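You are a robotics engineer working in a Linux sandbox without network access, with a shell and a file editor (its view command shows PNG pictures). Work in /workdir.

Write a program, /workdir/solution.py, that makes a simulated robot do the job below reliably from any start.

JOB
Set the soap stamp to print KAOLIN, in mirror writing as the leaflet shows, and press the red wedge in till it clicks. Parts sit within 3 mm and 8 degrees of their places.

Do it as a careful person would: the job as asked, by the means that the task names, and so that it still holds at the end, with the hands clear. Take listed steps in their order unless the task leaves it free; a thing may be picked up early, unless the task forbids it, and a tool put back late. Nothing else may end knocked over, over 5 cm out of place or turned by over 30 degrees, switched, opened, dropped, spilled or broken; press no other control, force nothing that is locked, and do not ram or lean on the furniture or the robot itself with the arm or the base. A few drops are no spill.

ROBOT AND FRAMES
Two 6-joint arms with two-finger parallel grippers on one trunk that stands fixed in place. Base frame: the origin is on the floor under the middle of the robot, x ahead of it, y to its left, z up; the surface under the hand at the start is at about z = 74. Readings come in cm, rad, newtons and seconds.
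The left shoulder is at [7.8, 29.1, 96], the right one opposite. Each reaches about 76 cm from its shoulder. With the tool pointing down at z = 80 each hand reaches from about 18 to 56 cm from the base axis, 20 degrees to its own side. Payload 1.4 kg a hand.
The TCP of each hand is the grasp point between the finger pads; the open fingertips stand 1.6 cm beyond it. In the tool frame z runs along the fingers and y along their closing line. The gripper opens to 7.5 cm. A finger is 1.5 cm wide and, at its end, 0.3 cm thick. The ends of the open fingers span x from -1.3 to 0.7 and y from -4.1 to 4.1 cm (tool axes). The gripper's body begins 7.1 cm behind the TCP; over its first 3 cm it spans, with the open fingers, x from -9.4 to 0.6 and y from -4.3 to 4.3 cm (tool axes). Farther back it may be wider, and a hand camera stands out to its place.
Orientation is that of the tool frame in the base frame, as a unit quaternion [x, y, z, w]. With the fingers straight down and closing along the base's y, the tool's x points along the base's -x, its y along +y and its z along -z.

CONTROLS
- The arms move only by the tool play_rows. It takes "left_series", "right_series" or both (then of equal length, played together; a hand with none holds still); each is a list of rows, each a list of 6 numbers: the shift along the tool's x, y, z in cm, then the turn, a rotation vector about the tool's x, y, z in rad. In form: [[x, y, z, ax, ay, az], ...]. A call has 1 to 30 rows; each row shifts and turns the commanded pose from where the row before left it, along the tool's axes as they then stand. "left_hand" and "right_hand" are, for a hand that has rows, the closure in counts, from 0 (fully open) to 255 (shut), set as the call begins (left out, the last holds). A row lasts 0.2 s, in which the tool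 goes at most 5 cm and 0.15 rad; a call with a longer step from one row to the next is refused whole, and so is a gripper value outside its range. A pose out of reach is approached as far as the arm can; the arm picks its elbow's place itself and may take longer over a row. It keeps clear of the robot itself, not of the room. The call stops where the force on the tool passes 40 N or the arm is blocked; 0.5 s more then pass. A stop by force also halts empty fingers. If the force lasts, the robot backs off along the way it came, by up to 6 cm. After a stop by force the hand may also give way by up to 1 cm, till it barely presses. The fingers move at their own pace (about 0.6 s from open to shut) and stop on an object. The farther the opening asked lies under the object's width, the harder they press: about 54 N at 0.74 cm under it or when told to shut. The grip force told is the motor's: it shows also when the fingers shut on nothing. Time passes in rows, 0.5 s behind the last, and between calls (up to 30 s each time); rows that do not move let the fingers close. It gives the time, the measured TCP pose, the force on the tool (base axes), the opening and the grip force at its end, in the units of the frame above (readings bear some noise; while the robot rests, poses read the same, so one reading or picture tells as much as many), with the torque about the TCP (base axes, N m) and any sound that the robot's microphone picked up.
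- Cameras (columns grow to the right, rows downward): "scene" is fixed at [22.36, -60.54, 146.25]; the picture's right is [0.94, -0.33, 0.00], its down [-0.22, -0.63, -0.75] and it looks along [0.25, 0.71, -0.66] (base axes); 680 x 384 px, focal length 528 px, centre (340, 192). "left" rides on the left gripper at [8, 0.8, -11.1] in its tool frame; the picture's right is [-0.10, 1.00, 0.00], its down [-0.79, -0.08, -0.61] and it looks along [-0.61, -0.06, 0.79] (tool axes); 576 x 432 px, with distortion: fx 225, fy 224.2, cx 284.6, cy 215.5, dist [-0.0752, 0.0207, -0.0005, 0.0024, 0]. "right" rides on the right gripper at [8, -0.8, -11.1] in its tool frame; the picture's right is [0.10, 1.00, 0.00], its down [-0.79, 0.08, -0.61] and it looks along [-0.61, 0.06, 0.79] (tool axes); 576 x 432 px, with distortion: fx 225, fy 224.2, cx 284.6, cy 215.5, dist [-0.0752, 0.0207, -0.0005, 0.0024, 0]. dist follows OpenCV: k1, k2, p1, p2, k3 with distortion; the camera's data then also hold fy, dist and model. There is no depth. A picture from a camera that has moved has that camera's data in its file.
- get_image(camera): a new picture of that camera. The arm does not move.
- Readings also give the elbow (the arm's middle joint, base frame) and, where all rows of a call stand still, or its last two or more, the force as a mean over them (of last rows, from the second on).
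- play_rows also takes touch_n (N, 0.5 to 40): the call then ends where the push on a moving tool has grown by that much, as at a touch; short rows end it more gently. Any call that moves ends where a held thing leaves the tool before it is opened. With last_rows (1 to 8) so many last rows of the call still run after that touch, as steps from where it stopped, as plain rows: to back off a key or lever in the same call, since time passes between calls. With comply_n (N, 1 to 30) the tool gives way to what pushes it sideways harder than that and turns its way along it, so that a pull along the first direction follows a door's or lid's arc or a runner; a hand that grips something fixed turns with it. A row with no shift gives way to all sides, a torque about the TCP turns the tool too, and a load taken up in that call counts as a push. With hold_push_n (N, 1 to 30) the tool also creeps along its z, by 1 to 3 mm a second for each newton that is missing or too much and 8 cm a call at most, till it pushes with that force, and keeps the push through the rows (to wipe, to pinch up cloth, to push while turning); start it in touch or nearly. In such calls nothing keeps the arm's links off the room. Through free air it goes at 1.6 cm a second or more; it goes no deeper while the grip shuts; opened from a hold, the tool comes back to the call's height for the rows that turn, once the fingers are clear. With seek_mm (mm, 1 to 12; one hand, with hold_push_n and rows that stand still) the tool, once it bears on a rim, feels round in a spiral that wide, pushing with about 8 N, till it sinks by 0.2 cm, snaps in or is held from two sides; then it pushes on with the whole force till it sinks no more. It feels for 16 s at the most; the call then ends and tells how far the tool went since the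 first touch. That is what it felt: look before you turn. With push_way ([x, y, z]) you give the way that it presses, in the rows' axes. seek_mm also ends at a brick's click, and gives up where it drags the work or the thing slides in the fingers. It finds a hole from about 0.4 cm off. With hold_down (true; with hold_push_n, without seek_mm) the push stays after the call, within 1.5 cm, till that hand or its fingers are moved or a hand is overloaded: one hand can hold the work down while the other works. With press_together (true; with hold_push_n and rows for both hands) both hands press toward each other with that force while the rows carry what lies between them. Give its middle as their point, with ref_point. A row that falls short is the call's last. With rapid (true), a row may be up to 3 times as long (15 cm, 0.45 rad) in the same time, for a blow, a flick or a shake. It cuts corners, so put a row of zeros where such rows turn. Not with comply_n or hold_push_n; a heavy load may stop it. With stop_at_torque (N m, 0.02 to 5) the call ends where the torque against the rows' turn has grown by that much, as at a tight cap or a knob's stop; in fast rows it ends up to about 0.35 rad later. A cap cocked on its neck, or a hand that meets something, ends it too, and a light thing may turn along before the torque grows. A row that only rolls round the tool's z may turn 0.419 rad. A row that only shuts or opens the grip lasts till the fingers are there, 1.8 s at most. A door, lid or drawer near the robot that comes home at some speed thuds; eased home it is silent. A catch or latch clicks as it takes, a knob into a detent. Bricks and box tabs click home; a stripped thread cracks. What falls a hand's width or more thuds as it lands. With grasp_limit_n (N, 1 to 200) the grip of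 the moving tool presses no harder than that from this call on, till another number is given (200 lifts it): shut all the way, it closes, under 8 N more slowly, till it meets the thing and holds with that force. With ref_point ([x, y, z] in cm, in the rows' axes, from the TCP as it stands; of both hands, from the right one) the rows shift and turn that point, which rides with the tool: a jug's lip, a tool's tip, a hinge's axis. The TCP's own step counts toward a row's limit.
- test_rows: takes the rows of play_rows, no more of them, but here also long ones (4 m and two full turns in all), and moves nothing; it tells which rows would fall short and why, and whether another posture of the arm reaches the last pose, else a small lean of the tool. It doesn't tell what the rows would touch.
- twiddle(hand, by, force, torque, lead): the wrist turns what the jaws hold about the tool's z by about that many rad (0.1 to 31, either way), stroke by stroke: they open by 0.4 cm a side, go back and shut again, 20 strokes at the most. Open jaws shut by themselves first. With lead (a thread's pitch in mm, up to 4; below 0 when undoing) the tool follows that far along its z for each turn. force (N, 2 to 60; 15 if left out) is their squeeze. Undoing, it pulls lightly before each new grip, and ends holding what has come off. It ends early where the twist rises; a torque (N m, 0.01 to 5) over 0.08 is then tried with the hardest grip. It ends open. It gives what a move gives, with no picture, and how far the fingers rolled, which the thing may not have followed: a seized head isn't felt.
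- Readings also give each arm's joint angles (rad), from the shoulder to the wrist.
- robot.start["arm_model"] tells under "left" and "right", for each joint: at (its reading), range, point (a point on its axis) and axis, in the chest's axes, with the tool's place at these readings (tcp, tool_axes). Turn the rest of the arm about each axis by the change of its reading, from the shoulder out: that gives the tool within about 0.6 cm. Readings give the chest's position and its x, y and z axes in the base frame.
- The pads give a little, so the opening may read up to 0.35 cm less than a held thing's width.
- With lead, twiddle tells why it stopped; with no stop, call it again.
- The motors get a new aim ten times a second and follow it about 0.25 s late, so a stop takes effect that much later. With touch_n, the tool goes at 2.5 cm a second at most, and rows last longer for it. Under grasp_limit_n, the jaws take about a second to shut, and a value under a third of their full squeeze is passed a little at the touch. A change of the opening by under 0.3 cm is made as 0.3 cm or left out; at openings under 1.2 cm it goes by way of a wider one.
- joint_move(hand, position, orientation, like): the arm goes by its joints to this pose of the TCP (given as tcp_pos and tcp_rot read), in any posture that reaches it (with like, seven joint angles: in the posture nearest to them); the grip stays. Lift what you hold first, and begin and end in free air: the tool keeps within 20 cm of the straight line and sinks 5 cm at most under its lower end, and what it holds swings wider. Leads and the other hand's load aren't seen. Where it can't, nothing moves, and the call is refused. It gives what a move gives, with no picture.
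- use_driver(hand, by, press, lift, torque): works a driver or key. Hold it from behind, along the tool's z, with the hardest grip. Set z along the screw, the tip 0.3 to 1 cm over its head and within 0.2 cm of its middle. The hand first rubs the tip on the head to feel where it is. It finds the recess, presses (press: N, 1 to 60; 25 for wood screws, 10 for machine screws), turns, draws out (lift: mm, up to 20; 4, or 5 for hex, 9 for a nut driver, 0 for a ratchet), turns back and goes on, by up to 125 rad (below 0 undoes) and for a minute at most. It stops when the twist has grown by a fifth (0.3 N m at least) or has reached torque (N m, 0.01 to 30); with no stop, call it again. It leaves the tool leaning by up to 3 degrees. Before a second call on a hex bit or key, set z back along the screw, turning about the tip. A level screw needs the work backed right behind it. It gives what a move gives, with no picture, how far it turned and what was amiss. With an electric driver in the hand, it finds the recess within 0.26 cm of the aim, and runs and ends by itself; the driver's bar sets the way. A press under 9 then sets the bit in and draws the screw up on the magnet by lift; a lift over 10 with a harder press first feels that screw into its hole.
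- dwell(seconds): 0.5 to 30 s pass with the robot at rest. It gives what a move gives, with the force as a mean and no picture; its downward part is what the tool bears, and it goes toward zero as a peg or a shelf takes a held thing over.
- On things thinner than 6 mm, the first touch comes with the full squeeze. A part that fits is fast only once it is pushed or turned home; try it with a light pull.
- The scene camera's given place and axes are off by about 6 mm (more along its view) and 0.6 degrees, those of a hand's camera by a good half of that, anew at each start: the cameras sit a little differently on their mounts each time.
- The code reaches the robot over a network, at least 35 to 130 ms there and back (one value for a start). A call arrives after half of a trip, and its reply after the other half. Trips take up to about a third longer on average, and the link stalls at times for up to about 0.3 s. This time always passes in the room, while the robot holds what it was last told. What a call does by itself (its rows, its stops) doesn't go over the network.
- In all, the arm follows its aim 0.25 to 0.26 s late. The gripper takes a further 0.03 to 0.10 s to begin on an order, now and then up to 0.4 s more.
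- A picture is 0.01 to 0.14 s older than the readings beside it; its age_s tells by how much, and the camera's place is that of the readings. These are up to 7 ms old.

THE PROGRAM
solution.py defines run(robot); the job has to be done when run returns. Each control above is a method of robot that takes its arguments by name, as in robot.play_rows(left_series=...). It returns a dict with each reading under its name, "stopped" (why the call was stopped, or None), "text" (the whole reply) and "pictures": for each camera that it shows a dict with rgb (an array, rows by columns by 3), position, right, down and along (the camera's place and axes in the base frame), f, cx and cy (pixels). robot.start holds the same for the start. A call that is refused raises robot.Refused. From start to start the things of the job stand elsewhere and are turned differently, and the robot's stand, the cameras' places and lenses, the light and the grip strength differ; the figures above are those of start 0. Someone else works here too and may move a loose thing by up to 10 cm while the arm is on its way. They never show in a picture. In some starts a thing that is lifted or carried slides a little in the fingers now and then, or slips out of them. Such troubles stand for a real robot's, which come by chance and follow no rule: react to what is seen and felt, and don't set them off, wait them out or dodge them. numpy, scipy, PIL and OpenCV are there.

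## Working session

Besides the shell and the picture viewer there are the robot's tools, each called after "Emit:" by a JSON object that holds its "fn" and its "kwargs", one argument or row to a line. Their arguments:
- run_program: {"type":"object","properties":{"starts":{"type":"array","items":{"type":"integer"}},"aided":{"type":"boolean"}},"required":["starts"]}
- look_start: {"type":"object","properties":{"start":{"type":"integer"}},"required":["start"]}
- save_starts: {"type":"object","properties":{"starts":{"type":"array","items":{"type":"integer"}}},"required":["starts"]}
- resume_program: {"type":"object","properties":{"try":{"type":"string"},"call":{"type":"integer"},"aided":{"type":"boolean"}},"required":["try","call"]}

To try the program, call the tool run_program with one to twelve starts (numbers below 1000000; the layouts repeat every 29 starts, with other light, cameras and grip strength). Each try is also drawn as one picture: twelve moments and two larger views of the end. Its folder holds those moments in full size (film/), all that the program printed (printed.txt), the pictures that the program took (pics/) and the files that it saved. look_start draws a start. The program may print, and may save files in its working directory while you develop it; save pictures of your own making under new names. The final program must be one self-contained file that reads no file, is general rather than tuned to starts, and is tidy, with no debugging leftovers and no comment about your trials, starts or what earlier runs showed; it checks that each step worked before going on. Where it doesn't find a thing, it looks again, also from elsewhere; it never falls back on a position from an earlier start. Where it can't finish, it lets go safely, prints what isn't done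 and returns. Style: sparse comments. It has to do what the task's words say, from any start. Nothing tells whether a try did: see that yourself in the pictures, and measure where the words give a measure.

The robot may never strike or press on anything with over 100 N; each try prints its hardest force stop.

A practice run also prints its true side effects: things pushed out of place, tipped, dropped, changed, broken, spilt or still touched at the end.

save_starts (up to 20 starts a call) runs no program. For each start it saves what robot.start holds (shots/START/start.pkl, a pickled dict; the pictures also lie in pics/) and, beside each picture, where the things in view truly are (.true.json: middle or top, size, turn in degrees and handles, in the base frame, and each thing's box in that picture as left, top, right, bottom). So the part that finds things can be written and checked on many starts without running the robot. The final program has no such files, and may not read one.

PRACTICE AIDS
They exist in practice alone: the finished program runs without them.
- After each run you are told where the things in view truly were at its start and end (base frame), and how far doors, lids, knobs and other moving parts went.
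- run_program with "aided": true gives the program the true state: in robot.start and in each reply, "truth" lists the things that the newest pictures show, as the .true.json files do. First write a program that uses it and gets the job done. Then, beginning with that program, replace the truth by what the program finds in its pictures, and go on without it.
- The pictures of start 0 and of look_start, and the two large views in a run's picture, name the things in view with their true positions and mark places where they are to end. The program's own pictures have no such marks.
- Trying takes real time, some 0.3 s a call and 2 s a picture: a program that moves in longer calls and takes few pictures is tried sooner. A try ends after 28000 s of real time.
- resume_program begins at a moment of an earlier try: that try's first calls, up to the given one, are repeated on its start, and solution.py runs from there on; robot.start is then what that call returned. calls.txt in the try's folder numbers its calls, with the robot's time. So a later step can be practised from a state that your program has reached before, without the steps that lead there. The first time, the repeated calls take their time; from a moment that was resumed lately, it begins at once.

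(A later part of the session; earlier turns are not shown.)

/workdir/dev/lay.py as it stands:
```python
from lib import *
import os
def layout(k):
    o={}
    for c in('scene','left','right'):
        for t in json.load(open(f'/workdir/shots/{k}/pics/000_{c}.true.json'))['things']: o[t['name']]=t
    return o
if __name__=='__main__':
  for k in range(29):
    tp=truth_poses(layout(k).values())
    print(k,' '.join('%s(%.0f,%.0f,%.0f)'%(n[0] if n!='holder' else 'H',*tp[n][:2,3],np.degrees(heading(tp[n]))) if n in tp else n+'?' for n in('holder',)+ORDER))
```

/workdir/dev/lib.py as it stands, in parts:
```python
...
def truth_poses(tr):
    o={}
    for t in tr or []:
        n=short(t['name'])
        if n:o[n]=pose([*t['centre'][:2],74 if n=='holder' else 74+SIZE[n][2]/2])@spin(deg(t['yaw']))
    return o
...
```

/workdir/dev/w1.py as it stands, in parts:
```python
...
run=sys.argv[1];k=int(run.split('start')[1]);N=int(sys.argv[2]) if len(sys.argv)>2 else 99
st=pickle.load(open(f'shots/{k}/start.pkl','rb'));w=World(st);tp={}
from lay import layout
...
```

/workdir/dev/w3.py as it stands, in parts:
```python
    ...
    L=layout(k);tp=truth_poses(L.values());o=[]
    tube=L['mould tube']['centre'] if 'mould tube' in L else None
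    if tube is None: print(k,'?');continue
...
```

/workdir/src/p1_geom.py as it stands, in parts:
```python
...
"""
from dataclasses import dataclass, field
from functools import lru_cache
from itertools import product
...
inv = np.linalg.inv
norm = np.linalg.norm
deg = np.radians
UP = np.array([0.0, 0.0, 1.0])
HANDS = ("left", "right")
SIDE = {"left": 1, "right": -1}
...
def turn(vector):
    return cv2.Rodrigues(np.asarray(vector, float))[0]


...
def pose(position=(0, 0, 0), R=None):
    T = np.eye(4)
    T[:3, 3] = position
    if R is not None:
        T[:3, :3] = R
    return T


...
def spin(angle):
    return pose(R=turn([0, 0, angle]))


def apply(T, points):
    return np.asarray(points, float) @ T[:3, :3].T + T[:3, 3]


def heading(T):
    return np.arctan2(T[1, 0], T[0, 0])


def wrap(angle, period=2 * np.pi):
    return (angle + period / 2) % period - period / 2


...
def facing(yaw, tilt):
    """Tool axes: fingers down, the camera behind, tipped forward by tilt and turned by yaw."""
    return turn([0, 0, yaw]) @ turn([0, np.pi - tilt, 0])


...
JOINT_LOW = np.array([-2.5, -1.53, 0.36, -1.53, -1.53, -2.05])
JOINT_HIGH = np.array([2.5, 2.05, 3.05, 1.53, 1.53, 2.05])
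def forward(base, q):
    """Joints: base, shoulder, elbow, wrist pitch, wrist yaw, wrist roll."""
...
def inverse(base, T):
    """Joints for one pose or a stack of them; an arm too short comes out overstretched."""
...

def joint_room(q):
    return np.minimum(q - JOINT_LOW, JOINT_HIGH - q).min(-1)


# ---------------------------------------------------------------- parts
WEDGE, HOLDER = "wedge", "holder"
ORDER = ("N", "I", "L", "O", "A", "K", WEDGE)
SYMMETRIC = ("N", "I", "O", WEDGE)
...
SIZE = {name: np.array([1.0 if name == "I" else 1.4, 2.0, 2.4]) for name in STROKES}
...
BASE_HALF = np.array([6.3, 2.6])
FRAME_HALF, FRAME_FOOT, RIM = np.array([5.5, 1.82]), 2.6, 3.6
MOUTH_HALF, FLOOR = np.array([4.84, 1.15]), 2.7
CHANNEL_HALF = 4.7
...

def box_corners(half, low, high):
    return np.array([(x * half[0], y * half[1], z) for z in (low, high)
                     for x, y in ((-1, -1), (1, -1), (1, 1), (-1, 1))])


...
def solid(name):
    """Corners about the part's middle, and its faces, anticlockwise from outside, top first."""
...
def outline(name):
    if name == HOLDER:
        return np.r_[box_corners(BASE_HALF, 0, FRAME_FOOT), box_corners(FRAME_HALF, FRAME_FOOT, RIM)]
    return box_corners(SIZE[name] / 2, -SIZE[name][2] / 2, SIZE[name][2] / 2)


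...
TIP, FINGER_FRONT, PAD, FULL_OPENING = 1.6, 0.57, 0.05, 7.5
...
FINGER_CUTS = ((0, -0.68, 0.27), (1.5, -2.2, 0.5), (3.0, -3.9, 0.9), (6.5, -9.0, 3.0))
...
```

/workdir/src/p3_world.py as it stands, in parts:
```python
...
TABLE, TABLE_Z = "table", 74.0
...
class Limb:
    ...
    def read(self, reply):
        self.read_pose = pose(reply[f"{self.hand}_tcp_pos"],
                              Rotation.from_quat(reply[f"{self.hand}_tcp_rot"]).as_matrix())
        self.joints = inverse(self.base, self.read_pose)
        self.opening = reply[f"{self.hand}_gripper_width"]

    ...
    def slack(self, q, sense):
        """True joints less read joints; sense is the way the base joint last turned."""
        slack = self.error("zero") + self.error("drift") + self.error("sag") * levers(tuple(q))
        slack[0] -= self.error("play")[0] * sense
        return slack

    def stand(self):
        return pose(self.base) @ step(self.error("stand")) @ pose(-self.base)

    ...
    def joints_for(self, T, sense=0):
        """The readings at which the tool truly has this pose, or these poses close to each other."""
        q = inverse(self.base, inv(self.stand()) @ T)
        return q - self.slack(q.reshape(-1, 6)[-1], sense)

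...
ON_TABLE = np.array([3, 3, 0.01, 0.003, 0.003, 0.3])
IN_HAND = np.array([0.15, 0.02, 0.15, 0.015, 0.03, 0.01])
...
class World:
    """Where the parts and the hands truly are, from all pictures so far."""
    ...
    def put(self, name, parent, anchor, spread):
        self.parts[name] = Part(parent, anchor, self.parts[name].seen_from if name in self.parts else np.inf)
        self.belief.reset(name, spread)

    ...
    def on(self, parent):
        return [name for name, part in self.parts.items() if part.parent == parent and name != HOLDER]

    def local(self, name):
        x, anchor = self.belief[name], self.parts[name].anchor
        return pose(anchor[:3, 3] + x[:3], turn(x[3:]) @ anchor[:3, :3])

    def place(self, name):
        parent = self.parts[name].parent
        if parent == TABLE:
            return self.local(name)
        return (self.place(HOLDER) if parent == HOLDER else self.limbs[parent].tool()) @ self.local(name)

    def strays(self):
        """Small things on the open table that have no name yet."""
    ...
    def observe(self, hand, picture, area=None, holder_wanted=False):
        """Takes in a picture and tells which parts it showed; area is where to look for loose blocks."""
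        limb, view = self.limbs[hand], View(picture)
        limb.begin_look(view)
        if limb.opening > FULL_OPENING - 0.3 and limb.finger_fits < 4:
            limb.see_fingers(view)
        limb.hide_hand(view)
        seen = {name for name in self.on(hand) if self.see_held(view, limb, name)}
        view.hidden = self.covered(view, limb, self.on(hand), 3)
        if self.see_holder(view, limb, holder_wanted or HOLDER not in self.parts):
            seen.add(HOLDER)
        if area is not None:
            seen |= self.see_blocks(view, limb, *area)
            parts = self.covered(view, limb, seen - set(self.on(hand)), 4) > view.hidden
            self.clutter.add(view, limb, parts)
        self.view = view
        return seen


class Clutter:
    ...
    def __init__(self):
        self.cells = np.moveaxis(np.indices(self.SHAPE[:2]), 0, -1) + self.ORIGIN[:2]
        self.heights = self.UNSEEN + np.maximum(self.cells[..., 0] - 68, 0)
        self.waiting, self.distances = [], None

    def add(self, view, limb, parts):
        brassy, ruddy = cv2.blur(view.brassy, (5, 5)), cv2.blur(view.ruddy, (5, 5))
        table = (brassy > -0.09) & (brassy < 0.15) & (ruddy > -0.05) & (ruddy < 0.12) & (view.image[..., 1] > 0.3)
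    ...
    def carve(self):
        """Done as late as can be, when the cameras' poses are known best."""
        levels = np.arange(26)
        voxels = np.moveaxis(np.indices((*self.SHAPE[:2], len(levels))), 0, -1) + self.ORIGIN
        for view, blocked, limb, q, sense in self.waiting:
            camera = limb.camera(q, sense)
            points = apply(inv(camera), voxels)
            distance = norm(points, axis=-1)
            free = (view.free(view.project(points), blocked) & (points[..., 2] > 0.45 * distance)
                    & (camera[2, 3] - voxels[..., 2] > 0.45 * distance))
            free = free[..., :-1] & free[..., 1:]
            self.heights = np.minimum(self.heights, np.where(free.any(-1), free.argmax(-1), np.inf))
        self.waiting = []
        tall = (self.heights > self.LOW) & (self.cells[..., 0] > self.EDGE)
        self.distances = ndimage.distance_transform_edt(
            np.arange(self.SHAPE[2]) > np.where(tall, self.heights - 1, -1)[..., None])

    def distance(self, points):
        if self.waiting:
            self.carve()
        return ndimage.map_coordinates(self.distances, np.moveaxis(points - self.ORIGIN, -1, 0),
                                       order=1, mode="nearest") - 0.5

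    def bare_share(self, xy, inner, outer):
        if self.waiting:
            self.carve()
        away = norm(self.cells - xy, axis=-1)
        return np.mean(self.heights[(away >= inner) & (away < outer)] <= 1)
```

View /workdir/tmp/a.png

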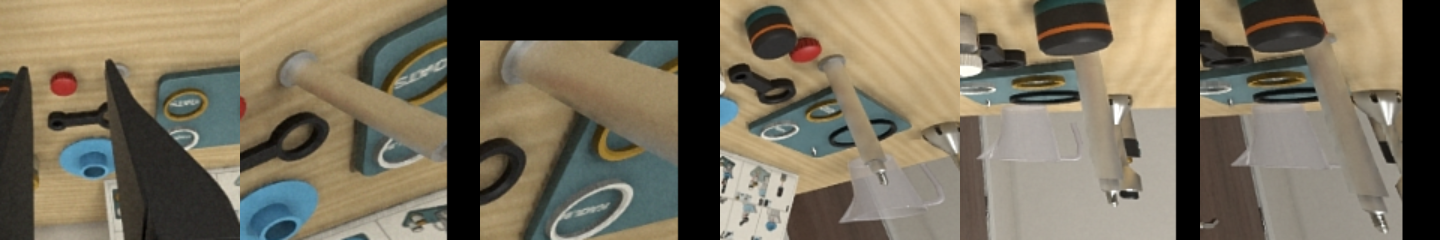

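```bash
cd /workdir && python3 - <<'E'
s=open('src/p3_world.py').read()
s=s.replace('''        self.waiting, self.distances = [], None

    def add(self, view, limb, parts):
''','''        self.near_parts = np.zeros(self.SHAPE[:2], bool)
        self.waiting, self.distances = [], None

    def add(self, view, limb, parts, places):
        for xy in places:
            self.near_parts |= norm(self.cells - xy, axis=-1) < 14
''')
s=s.replace('''        tall = (self.heights > self.LOW) & (self.cells[..., 0] > self.EDGE)
        self.distances = ndimage.distance_transform_edt(
            np.arange(self.SHAPE[2]) > np.where(tall, self.heights - 1, -1)[..., None])
''','''        # Polished things mirror the table, so away from the parts anything at all counts as tall.
        heights = np.where(self.near_parts | (self.heights < 2), self.heights, np.maximum(self.heights, self.UNSEEN))
        heights[(heights <= self.LOW) | (self.cells[..., 0] < self.EDGE)] = 0
        self.distances = ndimage.distance_transform_edt(np.arange(self.SHAPE[2]) >= heights[..., None])
''')
s=s.replace("self.clutter.add(view, limb, parts)","self.clutter.add(view, limb, parts, [self.place(name)[:2, 3] for name in seen])")
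open('src/p3_world.py','w').write(s)
s=open('src/p1_geom.py').read()
s=s.replace('''def apply(T, points):''','''def raised(T, height):
    return pose(height * UP) @ T


def apply(T, points):''')
s=s.replace('''def joint_room(q):
    return np.minimum(q - JOINT_LOW, JOINT_HIGH - q).min(-1)
''','''def joint_room(q):
    """How far the joints are from their ends; 1 leaves just enough for corrections."""
    return (np.minimum(q - JOINT_LOW, JOINT_HIGH - q) / [0.1, 0.1, 0.24, 0.07, 0.1, 0.1]).min()
''')
s=s.replace('''

def box_corners(''','''

def slot(name):
    """The part's pose in the holder when the row is closed up."""
    before = sum(SIZE[other][0] for other in ORDER[:ORDER.index(name)])
    return pose((before + SIZE[name][0] / 2 - CHANNEL_HALF, 0, FLOOR + SIZE[name][2] / 2))


def box_corners(''',1)
open('src/p1_geom.py','w').write(s)
E
cat > src/p4_plan.py <<'E'


# ---------------------------------------------------------------- planning

# Balls round the gripper, wrist and camera, with room to spare: x, y, z in the tool, and radius.
HAND_BALLS = np.array([(x, y, -8.3, 2.1) for x in np.linspace(-8.5, -0.3, 4) for y in np.linspace(-3.4, 3.4, 4)]
                      + [(-4.4, 0, z, 5.4) for z in (-13, -17, -21, -25)]
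                      + [(9.2, -1.2, -11.3, 2.7), (9.2, 1.2, -11.3, 2.7), (4.5, 0, -13, 3.0)])
FIXED_BOXES = [(pose((0, 0, TABLE_Z - 50)), (200, 200, 50)), (pose((0, 0, 0)), (16.3, 70, 84.5)),
               (pose((0, 0, 0)), (12, 70, 130))]
TILTS = deg([-12, 0, 10, 20, 30, 38, 44])
TIPPING = ((deg(-30), deg(44)), (deg(44), deg(-30)))
OPEN_BY, CONTACT_GRID = 1.3, 0.04
LOOK_RISE, SLOT_RISE = 5.0, 3.6
LIFT = np.array([0, -1, 0, 1, 0, 0])


def hand_balls(opening):
    heights, backs, thicknesses = np.transpose(FINGER_CUTS)
    fingers = [(x, side * (opening / 2 + np.interp(h, heights, thicknesses)), TIP - h, 0.25 + 0.08 * h)
               for h in (0, 0.7, 1.4, 2.2, 3.2, 4.7, 6.5) for side in (-1, 1)
               for x in np.linspace(np.interp(h, heights, backs), FINGER_FRONT, 3 + int(h / 2))]
    return np.r_[HAND_BALLS, fingers]


def box_of(name, M):
    if name == HOLDER:
        return M, (*BASE_HALF, RIM)
    return M, SIZE[name] / 2


def box_distances(boxes, points):
    frames, halves = np.array([inv(M) for M, _ in boxes]), np.array([half for _, half in boxes])
    beyond = abs(points @ frames[:, :3, :3].transpose(0, 2, 1) + frames[:, None, :3, 3]) - halves[:, None]
    return (norm(np.maximum(beyond, 0), axis=-1) + np.minimum(beyond.max(-1), 0)).min(0)


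@lru_cache(None)
def finger_contact(tilt, depth):
    """Where a finger's face lies within depth of its lowest point, and the TCP's height over that point."""
    heights, backs, _ = np.transpose(FINGER_CUTS)
    x, h = np.meshgrid(np.arange(FINGER_FRONT, -4, -CONTACT_GRID), np.arange(0, 3, CONTACT_GRID))
    points = np.stack([x, 0 * x, TIP - h], -1)[x > np.interp(h, heights, backs)] @ facing(0, tilt).T
    lowest = points[:, 2].min()
    return points[points[:, 2] < lowest + depth, 0], -lowest


@dataclass
class Grip:
    hand: str
    tool: np.ndarray
    width: float
    merit: float
    goal: np.ndarray = None


def grip_on(hand, name, M, yaw, tilt, tip_height, shun=0):
    """A grip across a block at M, in its frame; the fingers don't overhang the side opposite to shun."""
    level = pose(M[:3, 3]) @ spin(yaw)
    corners = apply(inv(level) @ M, solid(name)[0])
    low, high = corners.min(0), corners.max(0)
    xs, tcp_height = finger_contact(tilt, round(high[2] - low[2] - tip_height, 1))
    offset = -xs.mean()
    if shun:
        offset = shun * max(shun * offset, 0.12 - high[0] - (shun * xs).min())
    area = np.sum(abs(xs + offset) < high[0]) * CONTACT_GRID ** 2
    tool = inv(M) @ level @ pose((offset, 0, low[2] + tip_height + tcp_height), facing(0, tilt))
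    return Grip(hand, tool, high[1] - low[1], 2 * min(area, 0.9) - 5 * (tilt - deg(12)) ** 2)


def level_heading(M):
    axis = M[:3, abs(M[2, :3]).argmin()]
    return np.arctan2(axis[1], axis[0])


def best_of(grips):
    return max((grip for grip in grips if grip.merit > -np.inf), key=lambda grip: grip.merit, default=None)


class Planner:
    def __init__(self, world):
        self.world = world
        self.random = np.random.default_rng(0)
        self.whim = 0.0

    def boxes(self, hand, ignore=()):
        world = self.world
        other = world.limbs[HANDS[hand == HANDS[0]]]
        boxes = FIXED_BOXES + [(other.read_pose @ pose((0.5, 0, -15)), (11, 6.5, 17))]
        boxes += [(pose((*xy, TABLE_Z + 1.2)), (0.9, 0.9, 1.2)) for xy in world.strays()]
        return boxes + [box_of(name, world.place(name)) for name, part in world.parts.items()
                        if part.parent != hand and name not in ignore]

    def clearance(self, poses, balls, boxes):
        points = (balls[:, :3] @ poses[:, :3, :3].transpose(0, 2, 1) + poses[:, None, :3, 3]).reshape(-1, 3)
        radii = np.tile(balls[:, 3], len(poses))
        return min((box_distances(boxes, points) - radii).min(),
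                   (self.world.clutter.distance(points) - np.maximum(radii, 0.6)).min())

    def merit(self, hand, T, opening, boxes, rise=LOOK_RISE):
        """How comfortably the tool comes down to T."""
        poses = np.array([raised(T, height) for height in (rise + 1.5, rise / 2, 0)])
        limb = self.world.limbs[hand]
        if joint_room(inverse(limb.base, poses)) < 0:
            return -np.inf
        room = joint_room(limb.joints_for(poses))
        clear = self.clearance(poses, hand_balls(round(opening, 1)), boxes) if room > 1 else -1
        if clear < 0:
            return -np.inf
        return 0.5 * min(room, 3) + 2 * min(clear, 0.6) + self.whim * self.random.normal()

    def insertions(self, name, holder):
        """The grips with which the part can be set into a holder at this pose."""
        grips, M = [], holder @ slot(name)
        for hand in HANDS:
            boxes = self.boxes(hand, [HOLDER, name] + self.world.on(HOLDER))
            for side, tilt in product((1, -1), TILTS):
                grip = grip_on(hand, name, M, heading(M) + np.pi * (side < 0), tilt,
                               RIM - FLOOR + 0.22, side * (name != ORDER[0]))
                grip.merit += self.merit(hand, M @ grip.tool, grip.width + OPEN_BY, boxes, SLOT_RISE)
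                grips += [grip] * bool(grip.merit > -np.inf)
        return grips

    def fetching(self, name, M, insertions, boxes):
        """The best grip that takes an upright block from M straight to its slot."""
        grips = []
        for grip, flip in product(insertions, (spin(0), spin(np.pi))[:1 + (name in SYMMETRIC)]):
            merit = self.merit(grip.hand, M @ flip @ grip.tool, grip.width + OPEN_BY, boxes[grip.hand])
            grips.append(Grip(grip.hand, flip @ grip.tool, grip.width, grip.merit + merit, flip))
        return best_of(grips)

    def free_places(self, name, near):
        boxes = self.boxes(HANDS[0], [name])[len(FIXED_BOXES):]
        places = np.array([(x, y, TABLE_Z + 1) for x in range(28, 57, 3) for y in range(-21, 37, 3)], float)
        places = places[box_distances(boxes, places) > 4, :2]
        cost = norm(places - near, axis=1) + 1.5 * norm((places - (40, 0)) * (1, 0.5), axis=1)
        chosen = []
        for xy in places[np.argsort(cost + 10 * self.whim * self.random.normal(size=len(cost)))]:
            if all(norm(xy - other) > 5 for other in chosen) and self.world.clutter.bare_share(xy, 0, 4) == 1:
                chosen.append(xy)
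        return chosen[:10]

    def loose_grips(self, name, M, tilts, boxes):
        """The grips that can take the block off the table."""
        grips = []
        for hand, quarter, tilt in product(HANDS, range(4), tilts):
            grip = grip_on(hand, name, M, level_heading(M) + quarter * np.pi / 2, tilt, 0.9 if M[2, 2] > 0.5 else 0.4)
            grip.merit += self.merit(hand, M @ grip.tool, grip.width + OPEN_BY, boxes[hand])
            grips += [grip] * bool(grip.merit > -np.inf)
        return sorted(grips, key=lambda grip: -grip.merit)

    def set_down(self, name, grip, R, places, boxes):
        """The grip with the best goal on the table for a block turned like R about any upright axis."""
        height = -apply(pose(R=R), outline(name))[:, 2].min()
        for xy in places:
            goals = [pose((*xy, TABLE_Z + height)) @ spin(yaw) @ pose(R=R) for yaw in deg(np.arange(0, 360, 30))]
            found = best_of(Grip(grip.hand, grip.tool, grip.width, grip.merit + self.merit(
                grip.hand, goal @ grip.tool, grip.width + OPEN_BY, boxes[grip.hand]), goal) for goal in goals)
            if found:
                return found

    def righting(self, name, M, places, boxes):
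        """A grip and a goal that roll a fallen block a quarter turn toward upright."""
        for first, last in TIPPING:
            for grip in self.loose_grips(name, M, [first], boxes):
                axis = (M @ grip.tool)[:3, 1]
                R = turn(axis * (first - last)) @ M[:3, :3]
                found = R[2, 2] > M[2, 2] + 0.5 and self.set_down(name, grip, R, places, boxes)
                if found:
                    return found

    def staging(self, name, M, places, onward, boxes):
        """A grip and a goal on the table from which onward() finds a way."""
        grips, found = self.loose_grips(name, M, TILTS, boxes), []
        for xy in places:
            for yaw in deg(np.arange(0, 360, 30)):
                goal = pose((*xy, M[2, 3])) @ spin(yaw) @ pose(R=M[:3, :3])
                there = best_of(Grip(grip.hand, grip.tool, grip.width, grip.merit + self.merit(
                    grip.hand, goal @ grip.tool, grip.width + OPEN_BY, boxes[grip.hand]), goal) for grip in grips)
                further = there and onward(goal)
                if further:
                    there.merit += further.merit
                    found.append(there)
            if len(found) > 5:
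                break
        return best_of(found)

    def next_move(self, name):
        """A grip on the block, and whether it leads into the holder rather than back to the table."""
        world = self.world
        M, boxes = world.place(name), {hand: self.boxes(hand, [name]) for hand in HANDS}
        places = self.free_places(name, M[:2, 3])
        upright = M[2, 2] > 0.5
        if upright:
            onward = partial(self.fetching, name, insertions=self.insertions(name, world.place(HOLDER)), boxes=boxes)
        else:
            onward = partial(self.righting, name, places=places, boxes=boxes)
        grip = onward(M)
        return (grip, upright) if grip else (self.staging(name, M, places, onward, boxes), False)

    def viewpoint(self, hand, point, distance, bearing=None):
        """A tool pose from which the camera looks at the point, if possible along this bearing."""
        limb, boxes = self.world.limbs[hand], self.boxes(hand)
        outward = np.arctan2(*(point[:2] - limb.base[:2])[::-1])
        sight, best = turn([0, deg(-18), 0])[:, 2], (-np.inf, None)
        for yaw, tilt, extra in product(deg(np.arange(-90, 91, 30)), deg([0, 12, 24, 32]), (0, 6, 12)):
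            R = facing(outward + yaw, tilt)
            T = pose(point - R @ (limb.mount[:3, 3] + (distance + extra) * sight), R)
            astray = abs(yaw) / 4 if bearing is None else 2 * abs(wrap(outward + yaw - bearing))
            merit = self.merit(hand, T, limb.opening, boxes, 0) - astray - 2 * tilt - extra / 8
            best = max(best, (merit, T), key=lambda entry: entry[0])
        return best

    def route(self, limb, goal):
        """Joint waypoints to the goal, as low as leaves the hand and its load clear."""
        balls, boxes = hand_balls(round(limb.opening, 1)), self.boxes(limb.hand)
        for name in self.world.on(limb.hand):
            balls = np.r_[balls, np.c_[apply(self.world.local(name), outline(name)), np.full(8, 0.3)]]

        def clear(a, b):
            path = np.linspace(a, b, 2 + int(abs(b - a)[:3].max() / 0.04 + abs(b - a)[3:].max() / 0.15))
            offset = limb.slack(b, 0)
            return self.clearance(np.array([limb.stand() @ forward(limb.base, q + offset) for q in path]), balls, boxes)

        start, options = limb.joints, []
        ends = [min(clear(q, q), 1.0) - 0.3 for q in (start, goal)]
        for up, down in sorted(product((0, 0.07, 0.15, 0.25, 0.4, 0.55), repeat=2), key=sum):
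            a, b = (np.clip(q + LIFT * lift, JOINT_LOW + 0.05, JOINT_HIGH - 0.05) for q, lift in ((start, up), (goal, down)))
            spare = min(clear(start, a) - ends[0], clear(b, goal) - ends[1], clear(a, b) - 1.2)
            options.append((spare, [a] * (up > 0) + [b] * (down > 0) + [goal]))
            if spare > 0:
                break
        spare, waypoints = max(options, key=lambda option: option[0])
        return waypoints if spare > -0.8 else None
E
sed -i 's/^from functools import lru_cache/from functools import lru_cache, partial/; s/^from dataclasses import dataclass, field/from dataclasses import dataclass/' src/p1_geom.py
sed -i 's/^def hand_balls/@lru_cache(None)\ndef hand_balls/' src/p4_plan.py
cat > dev/pl.py <<'E'
from lay import *
def fake(k):
    st=pickle.load(open(f'shots/{k}/start.pkl','rb'));w=World(st);L=layout(k);tp=truth_poses(L.values())
    for n,M in tp.items():w.put(n,TABLE,M,ON_TABLE)
    c=w.clutter;e=np.array(L['mould tube']['centre'][:2])-(53.3,-26);c.heights[:]=0
    for x,y,r,h in((53.3,-26,3.2,14),(47.3,47.5,2,18),(66.3,-36,2,18),(47.3,33,2.7,7),(56.3,31.5,2.8,8),(64.8,31.5,2.5,5),(47.3,40.5,2,4),(47.8,-35,3,4)):
        c.heights[norm(c.cells-e-(x,y),axis=-1)<r]=h
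    c.heights[c.cells[...,0]>69+e[0]]=25
    for M in tp.values():c.near_parts|=norm(c.cells-M[:2,3],axis=-1)<14
    c.carve()
    for h in HANDS:w.limbs[h].read_pose=pose((24,42*SIDE[h],98),facing(0,.15))
    return w
def tl(g,M):
    T=M@g.tool;return '%s%d'%(g.hand[0],round(np.degrees(np.arccos(-T[2,2]))*np.sign(-T[2,0])))
if __name__=='__main__':
  for k in range(29):
    w=fake(k);p=Planner(w);o=[];t=time.time()
    for n in ORDER:
        I=p.insertions(n,w.place(HOLDER))
        if not I:o.append(n[0]+':NOSLOT')
        else:
            g,direct=p.next_move(n)
            o.append(n[0]+':'+('NONE' if not g else ('' if direct else '*')+tl(g,w.place(n))+'(%.1f)'%g.merit))
        w.put(n,HOLDER,slot(n),IN_HAND)
    print(k,' '.join(o),'%.1fs'%(time.time()-t))
E
python3 dev/pl.py
```

```text
/workdir/dev/pl.py:14: RuntimeWarning: invalid value encountered in arccos
  T=M@g.tool;return '%s%d'%(g.hand[0],round(np.degrees(np.arccos(-T[2,2]))*np.sign(-T[2,0])))
Traceback (most recent call last):
  File "/workdir/dev/pl.py", line 23, in <module>
    o.append(n[0]+':'+('NONE' if not g else ('' if direct else '*')+tl(g,w.place(n))+'(%.1f)'%g.merit))
                                                                    ~~^^^^^^^^^^^^^^
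  File "/workdir/dev/pl.py", line 14, in tl
    T=M@g.tool;return '%s%d'%(g.hand[0],round(np.degrees(np.arccos(-T[2,2]))*np.sign(-T[2,0])))
                                        ~~~~~^^^^^^^^^^^^^^^^^^^^^^^^^^^^^^^^^^^^^^^^^^^^^^^^^
ValueError: cannot convert float NaN to integer
```

```bash
cd /workdir && sed -i "s/round(np.degrees(np.arccos(-T\[2,2\]))\*np.sign(-T\[2,0\]))/round(np.degrees(np.arctan2(-T[2,0],-T[2,2])))/" dev/pl.py && python3 dev/pl.py
```

```text
0 N:l10(7.2) I:r10(6.5) L:r10(6.6) O:*l38(12.9) A:l0(6.4) K:r0(6.8) w:*r10(12.9) 0.4s
1 N:r38(6.0) I:l38(5.4) L:l20(6.8) O:r20(7.1) A:r30(6.3) K:r20(7.1) w:l30(6.7) 0.2s
2 N:l20(7.1) I:l10(6.5) L:l20(7.1) O:r30(5.8) A:l30(6.7) K:*l30(13.9) w:*l38(13.3) 0.4s
3 N:l10(7.2) I:l20(6.4) L:*l10(14.4) O:l38(5.6) A:l10(7.2) K:l20(6.8) w:l10(7.2) 0.2s
4 N:l10(7.2) I:l30(5.8) L:*r44(11.8) O:l20(7.1) A:l20(7.0) K:l20(5.8) w:l20(6.2) 0.2s
5 N:l38(4.7) I:l38(4.2) L:l20(6.7) O:l20(6.5) A:*r20(13.7) K:*r30(12.8) w:l38(5.5) 0.3s
6 N:r38(5.4) I:NONE L:l0(7.0) O:l30(6.6) A:r30(6.4) K:l10(7.2) w:l30(6.7) 0.2s
7 N:l20(7.1) I:l20(6.4) L:*r20(13.5) O:*l30(13.7) A:l10(7.2) K:l10(7.2) w:l10(7.2) 0.3s
8 N:l30(6.6) I:*r30(13.3) L:l20(7.0) O:r20(6.7) A:*l30(13.9) K:l10(7.2) w:*l44(12.1) 0.6s
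9 N:l10(6.5) I:*l38(12.8) L:l20(6.7) O:l10(6.2) A:*l10(14.4) K:l30(6.6) w:l10(7.2) 0.4s
10 N:l10(7.2) I:l20(6.4) L:l10(6.9) O:l20(7.1) A:l10(6.5) K:l10(7.0) w:l10(7.2) 0.2s
11 N:r44(5.2) I:r38(4.8) L:r38(5.7) O:r30(5.4) A:l30(6.0) K:NONE w:r30(6.5) 0.2s
12 N:NOSLOT I:NOSLOT L:NOSLOT O:NOSLOT A:NOSLOT K:NOSLOT w:NOSLOT 0.0s
13 N:r10(7.2) I:r30(6.1) L:*l20(14.2) O:r10(7.2) A:*r30(13.9) K:r10(7.2) w:l30(6.5) 0.4s
14 N:r20(7.1) I:l20(6.7) L:NONE O:r20(6.8) A:l30(6.7) K:l30(6.6) w:r20(6.4) 0.2s
15 N:l0(6.5) I:l10(7.0) L:l10(7.2) O:l38(5.5) A:*l38(12.8) K:*r10(14.3) w:*l10(14.4) 0.7s
16 N:NONE I:r20(5.8) L:r20(6.8) O:r10(7.2) A:*l10(13.9) K:*l10(14.3) w:r30(6.3) 0.5s
17 N:r0(6.2) I:r10(6.9) L:*r10(14.4) O:*l20(14.1) A:r20(6.7) K:*r38(13.1) w:l38(5.2) 0.5s
18 N:l10(7.2) I:l10(6.5) L:l30(6.7) O:l10(7.2) A:l10(7.1) K:l44(4.7) w:l10(7.2) 0.2s
19 N:l44(3.9) I:l44(4.6) L:l38(5.5) O:l38(5.5) A:l30(5.8) K:l30(6.0) w:NONE 0.1s
20 N:l10(7.2) I:l30(5.1) L:NONE O:l10(7.2) A:l20(5.7) K:l10(7.0) w:r44(5.4) 0.2s
21 N:l10(7.2) I:l30(5.8) L:l10(6.7) O:l10(7.2) A:*l38(13.3) K:*l0(14.0) w:l10(7.2) 0.4s
22 N:r20(7.0) I:l30(4.1) L:*l38(12.9) O:r30(6.7) A:l10(7.1) K:*r20(13.8) w:*l30(13.5) 0.4s
23 N:r10(7.2) I:r30(6.1) L:l10(6.6) O:l20(6.9) A:NONE K:r30(6.2) w:l10(7.2) 0.2s
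24 N:l20(6.9) I:l30(5.6) L:NONE O:l30(6.2) A:l20(6.7) K:l38(6.0) w:l20(5.3) 0.2s
25 N:l10(7.2) I:r10(7.0) L:l20(6.9) O:l30(6.1) A:*l10(14.3) K:r20(7.1) w:r20(7.1) 0.4s
26 N:l30(6.7) I:*r44(10.7) L:l20(7.0) O:l20(7.1) A:*l10(14.3) K:l38(5.6) w:l20(6.9) 0.4s
27 N:l30(6.7) I:l20(6.3) L:*l30(13.5) O:l20(6.2) A:l20(7.1) K:NONE w:*l44(12.8) 0.3s
28 N:l10(7.2) I:l30(5.8) L:*l10(14.4) O:l10(7.0) A:*l0(14.2) K:*l20(14.3) w:l0(6.3) 0.6s
```

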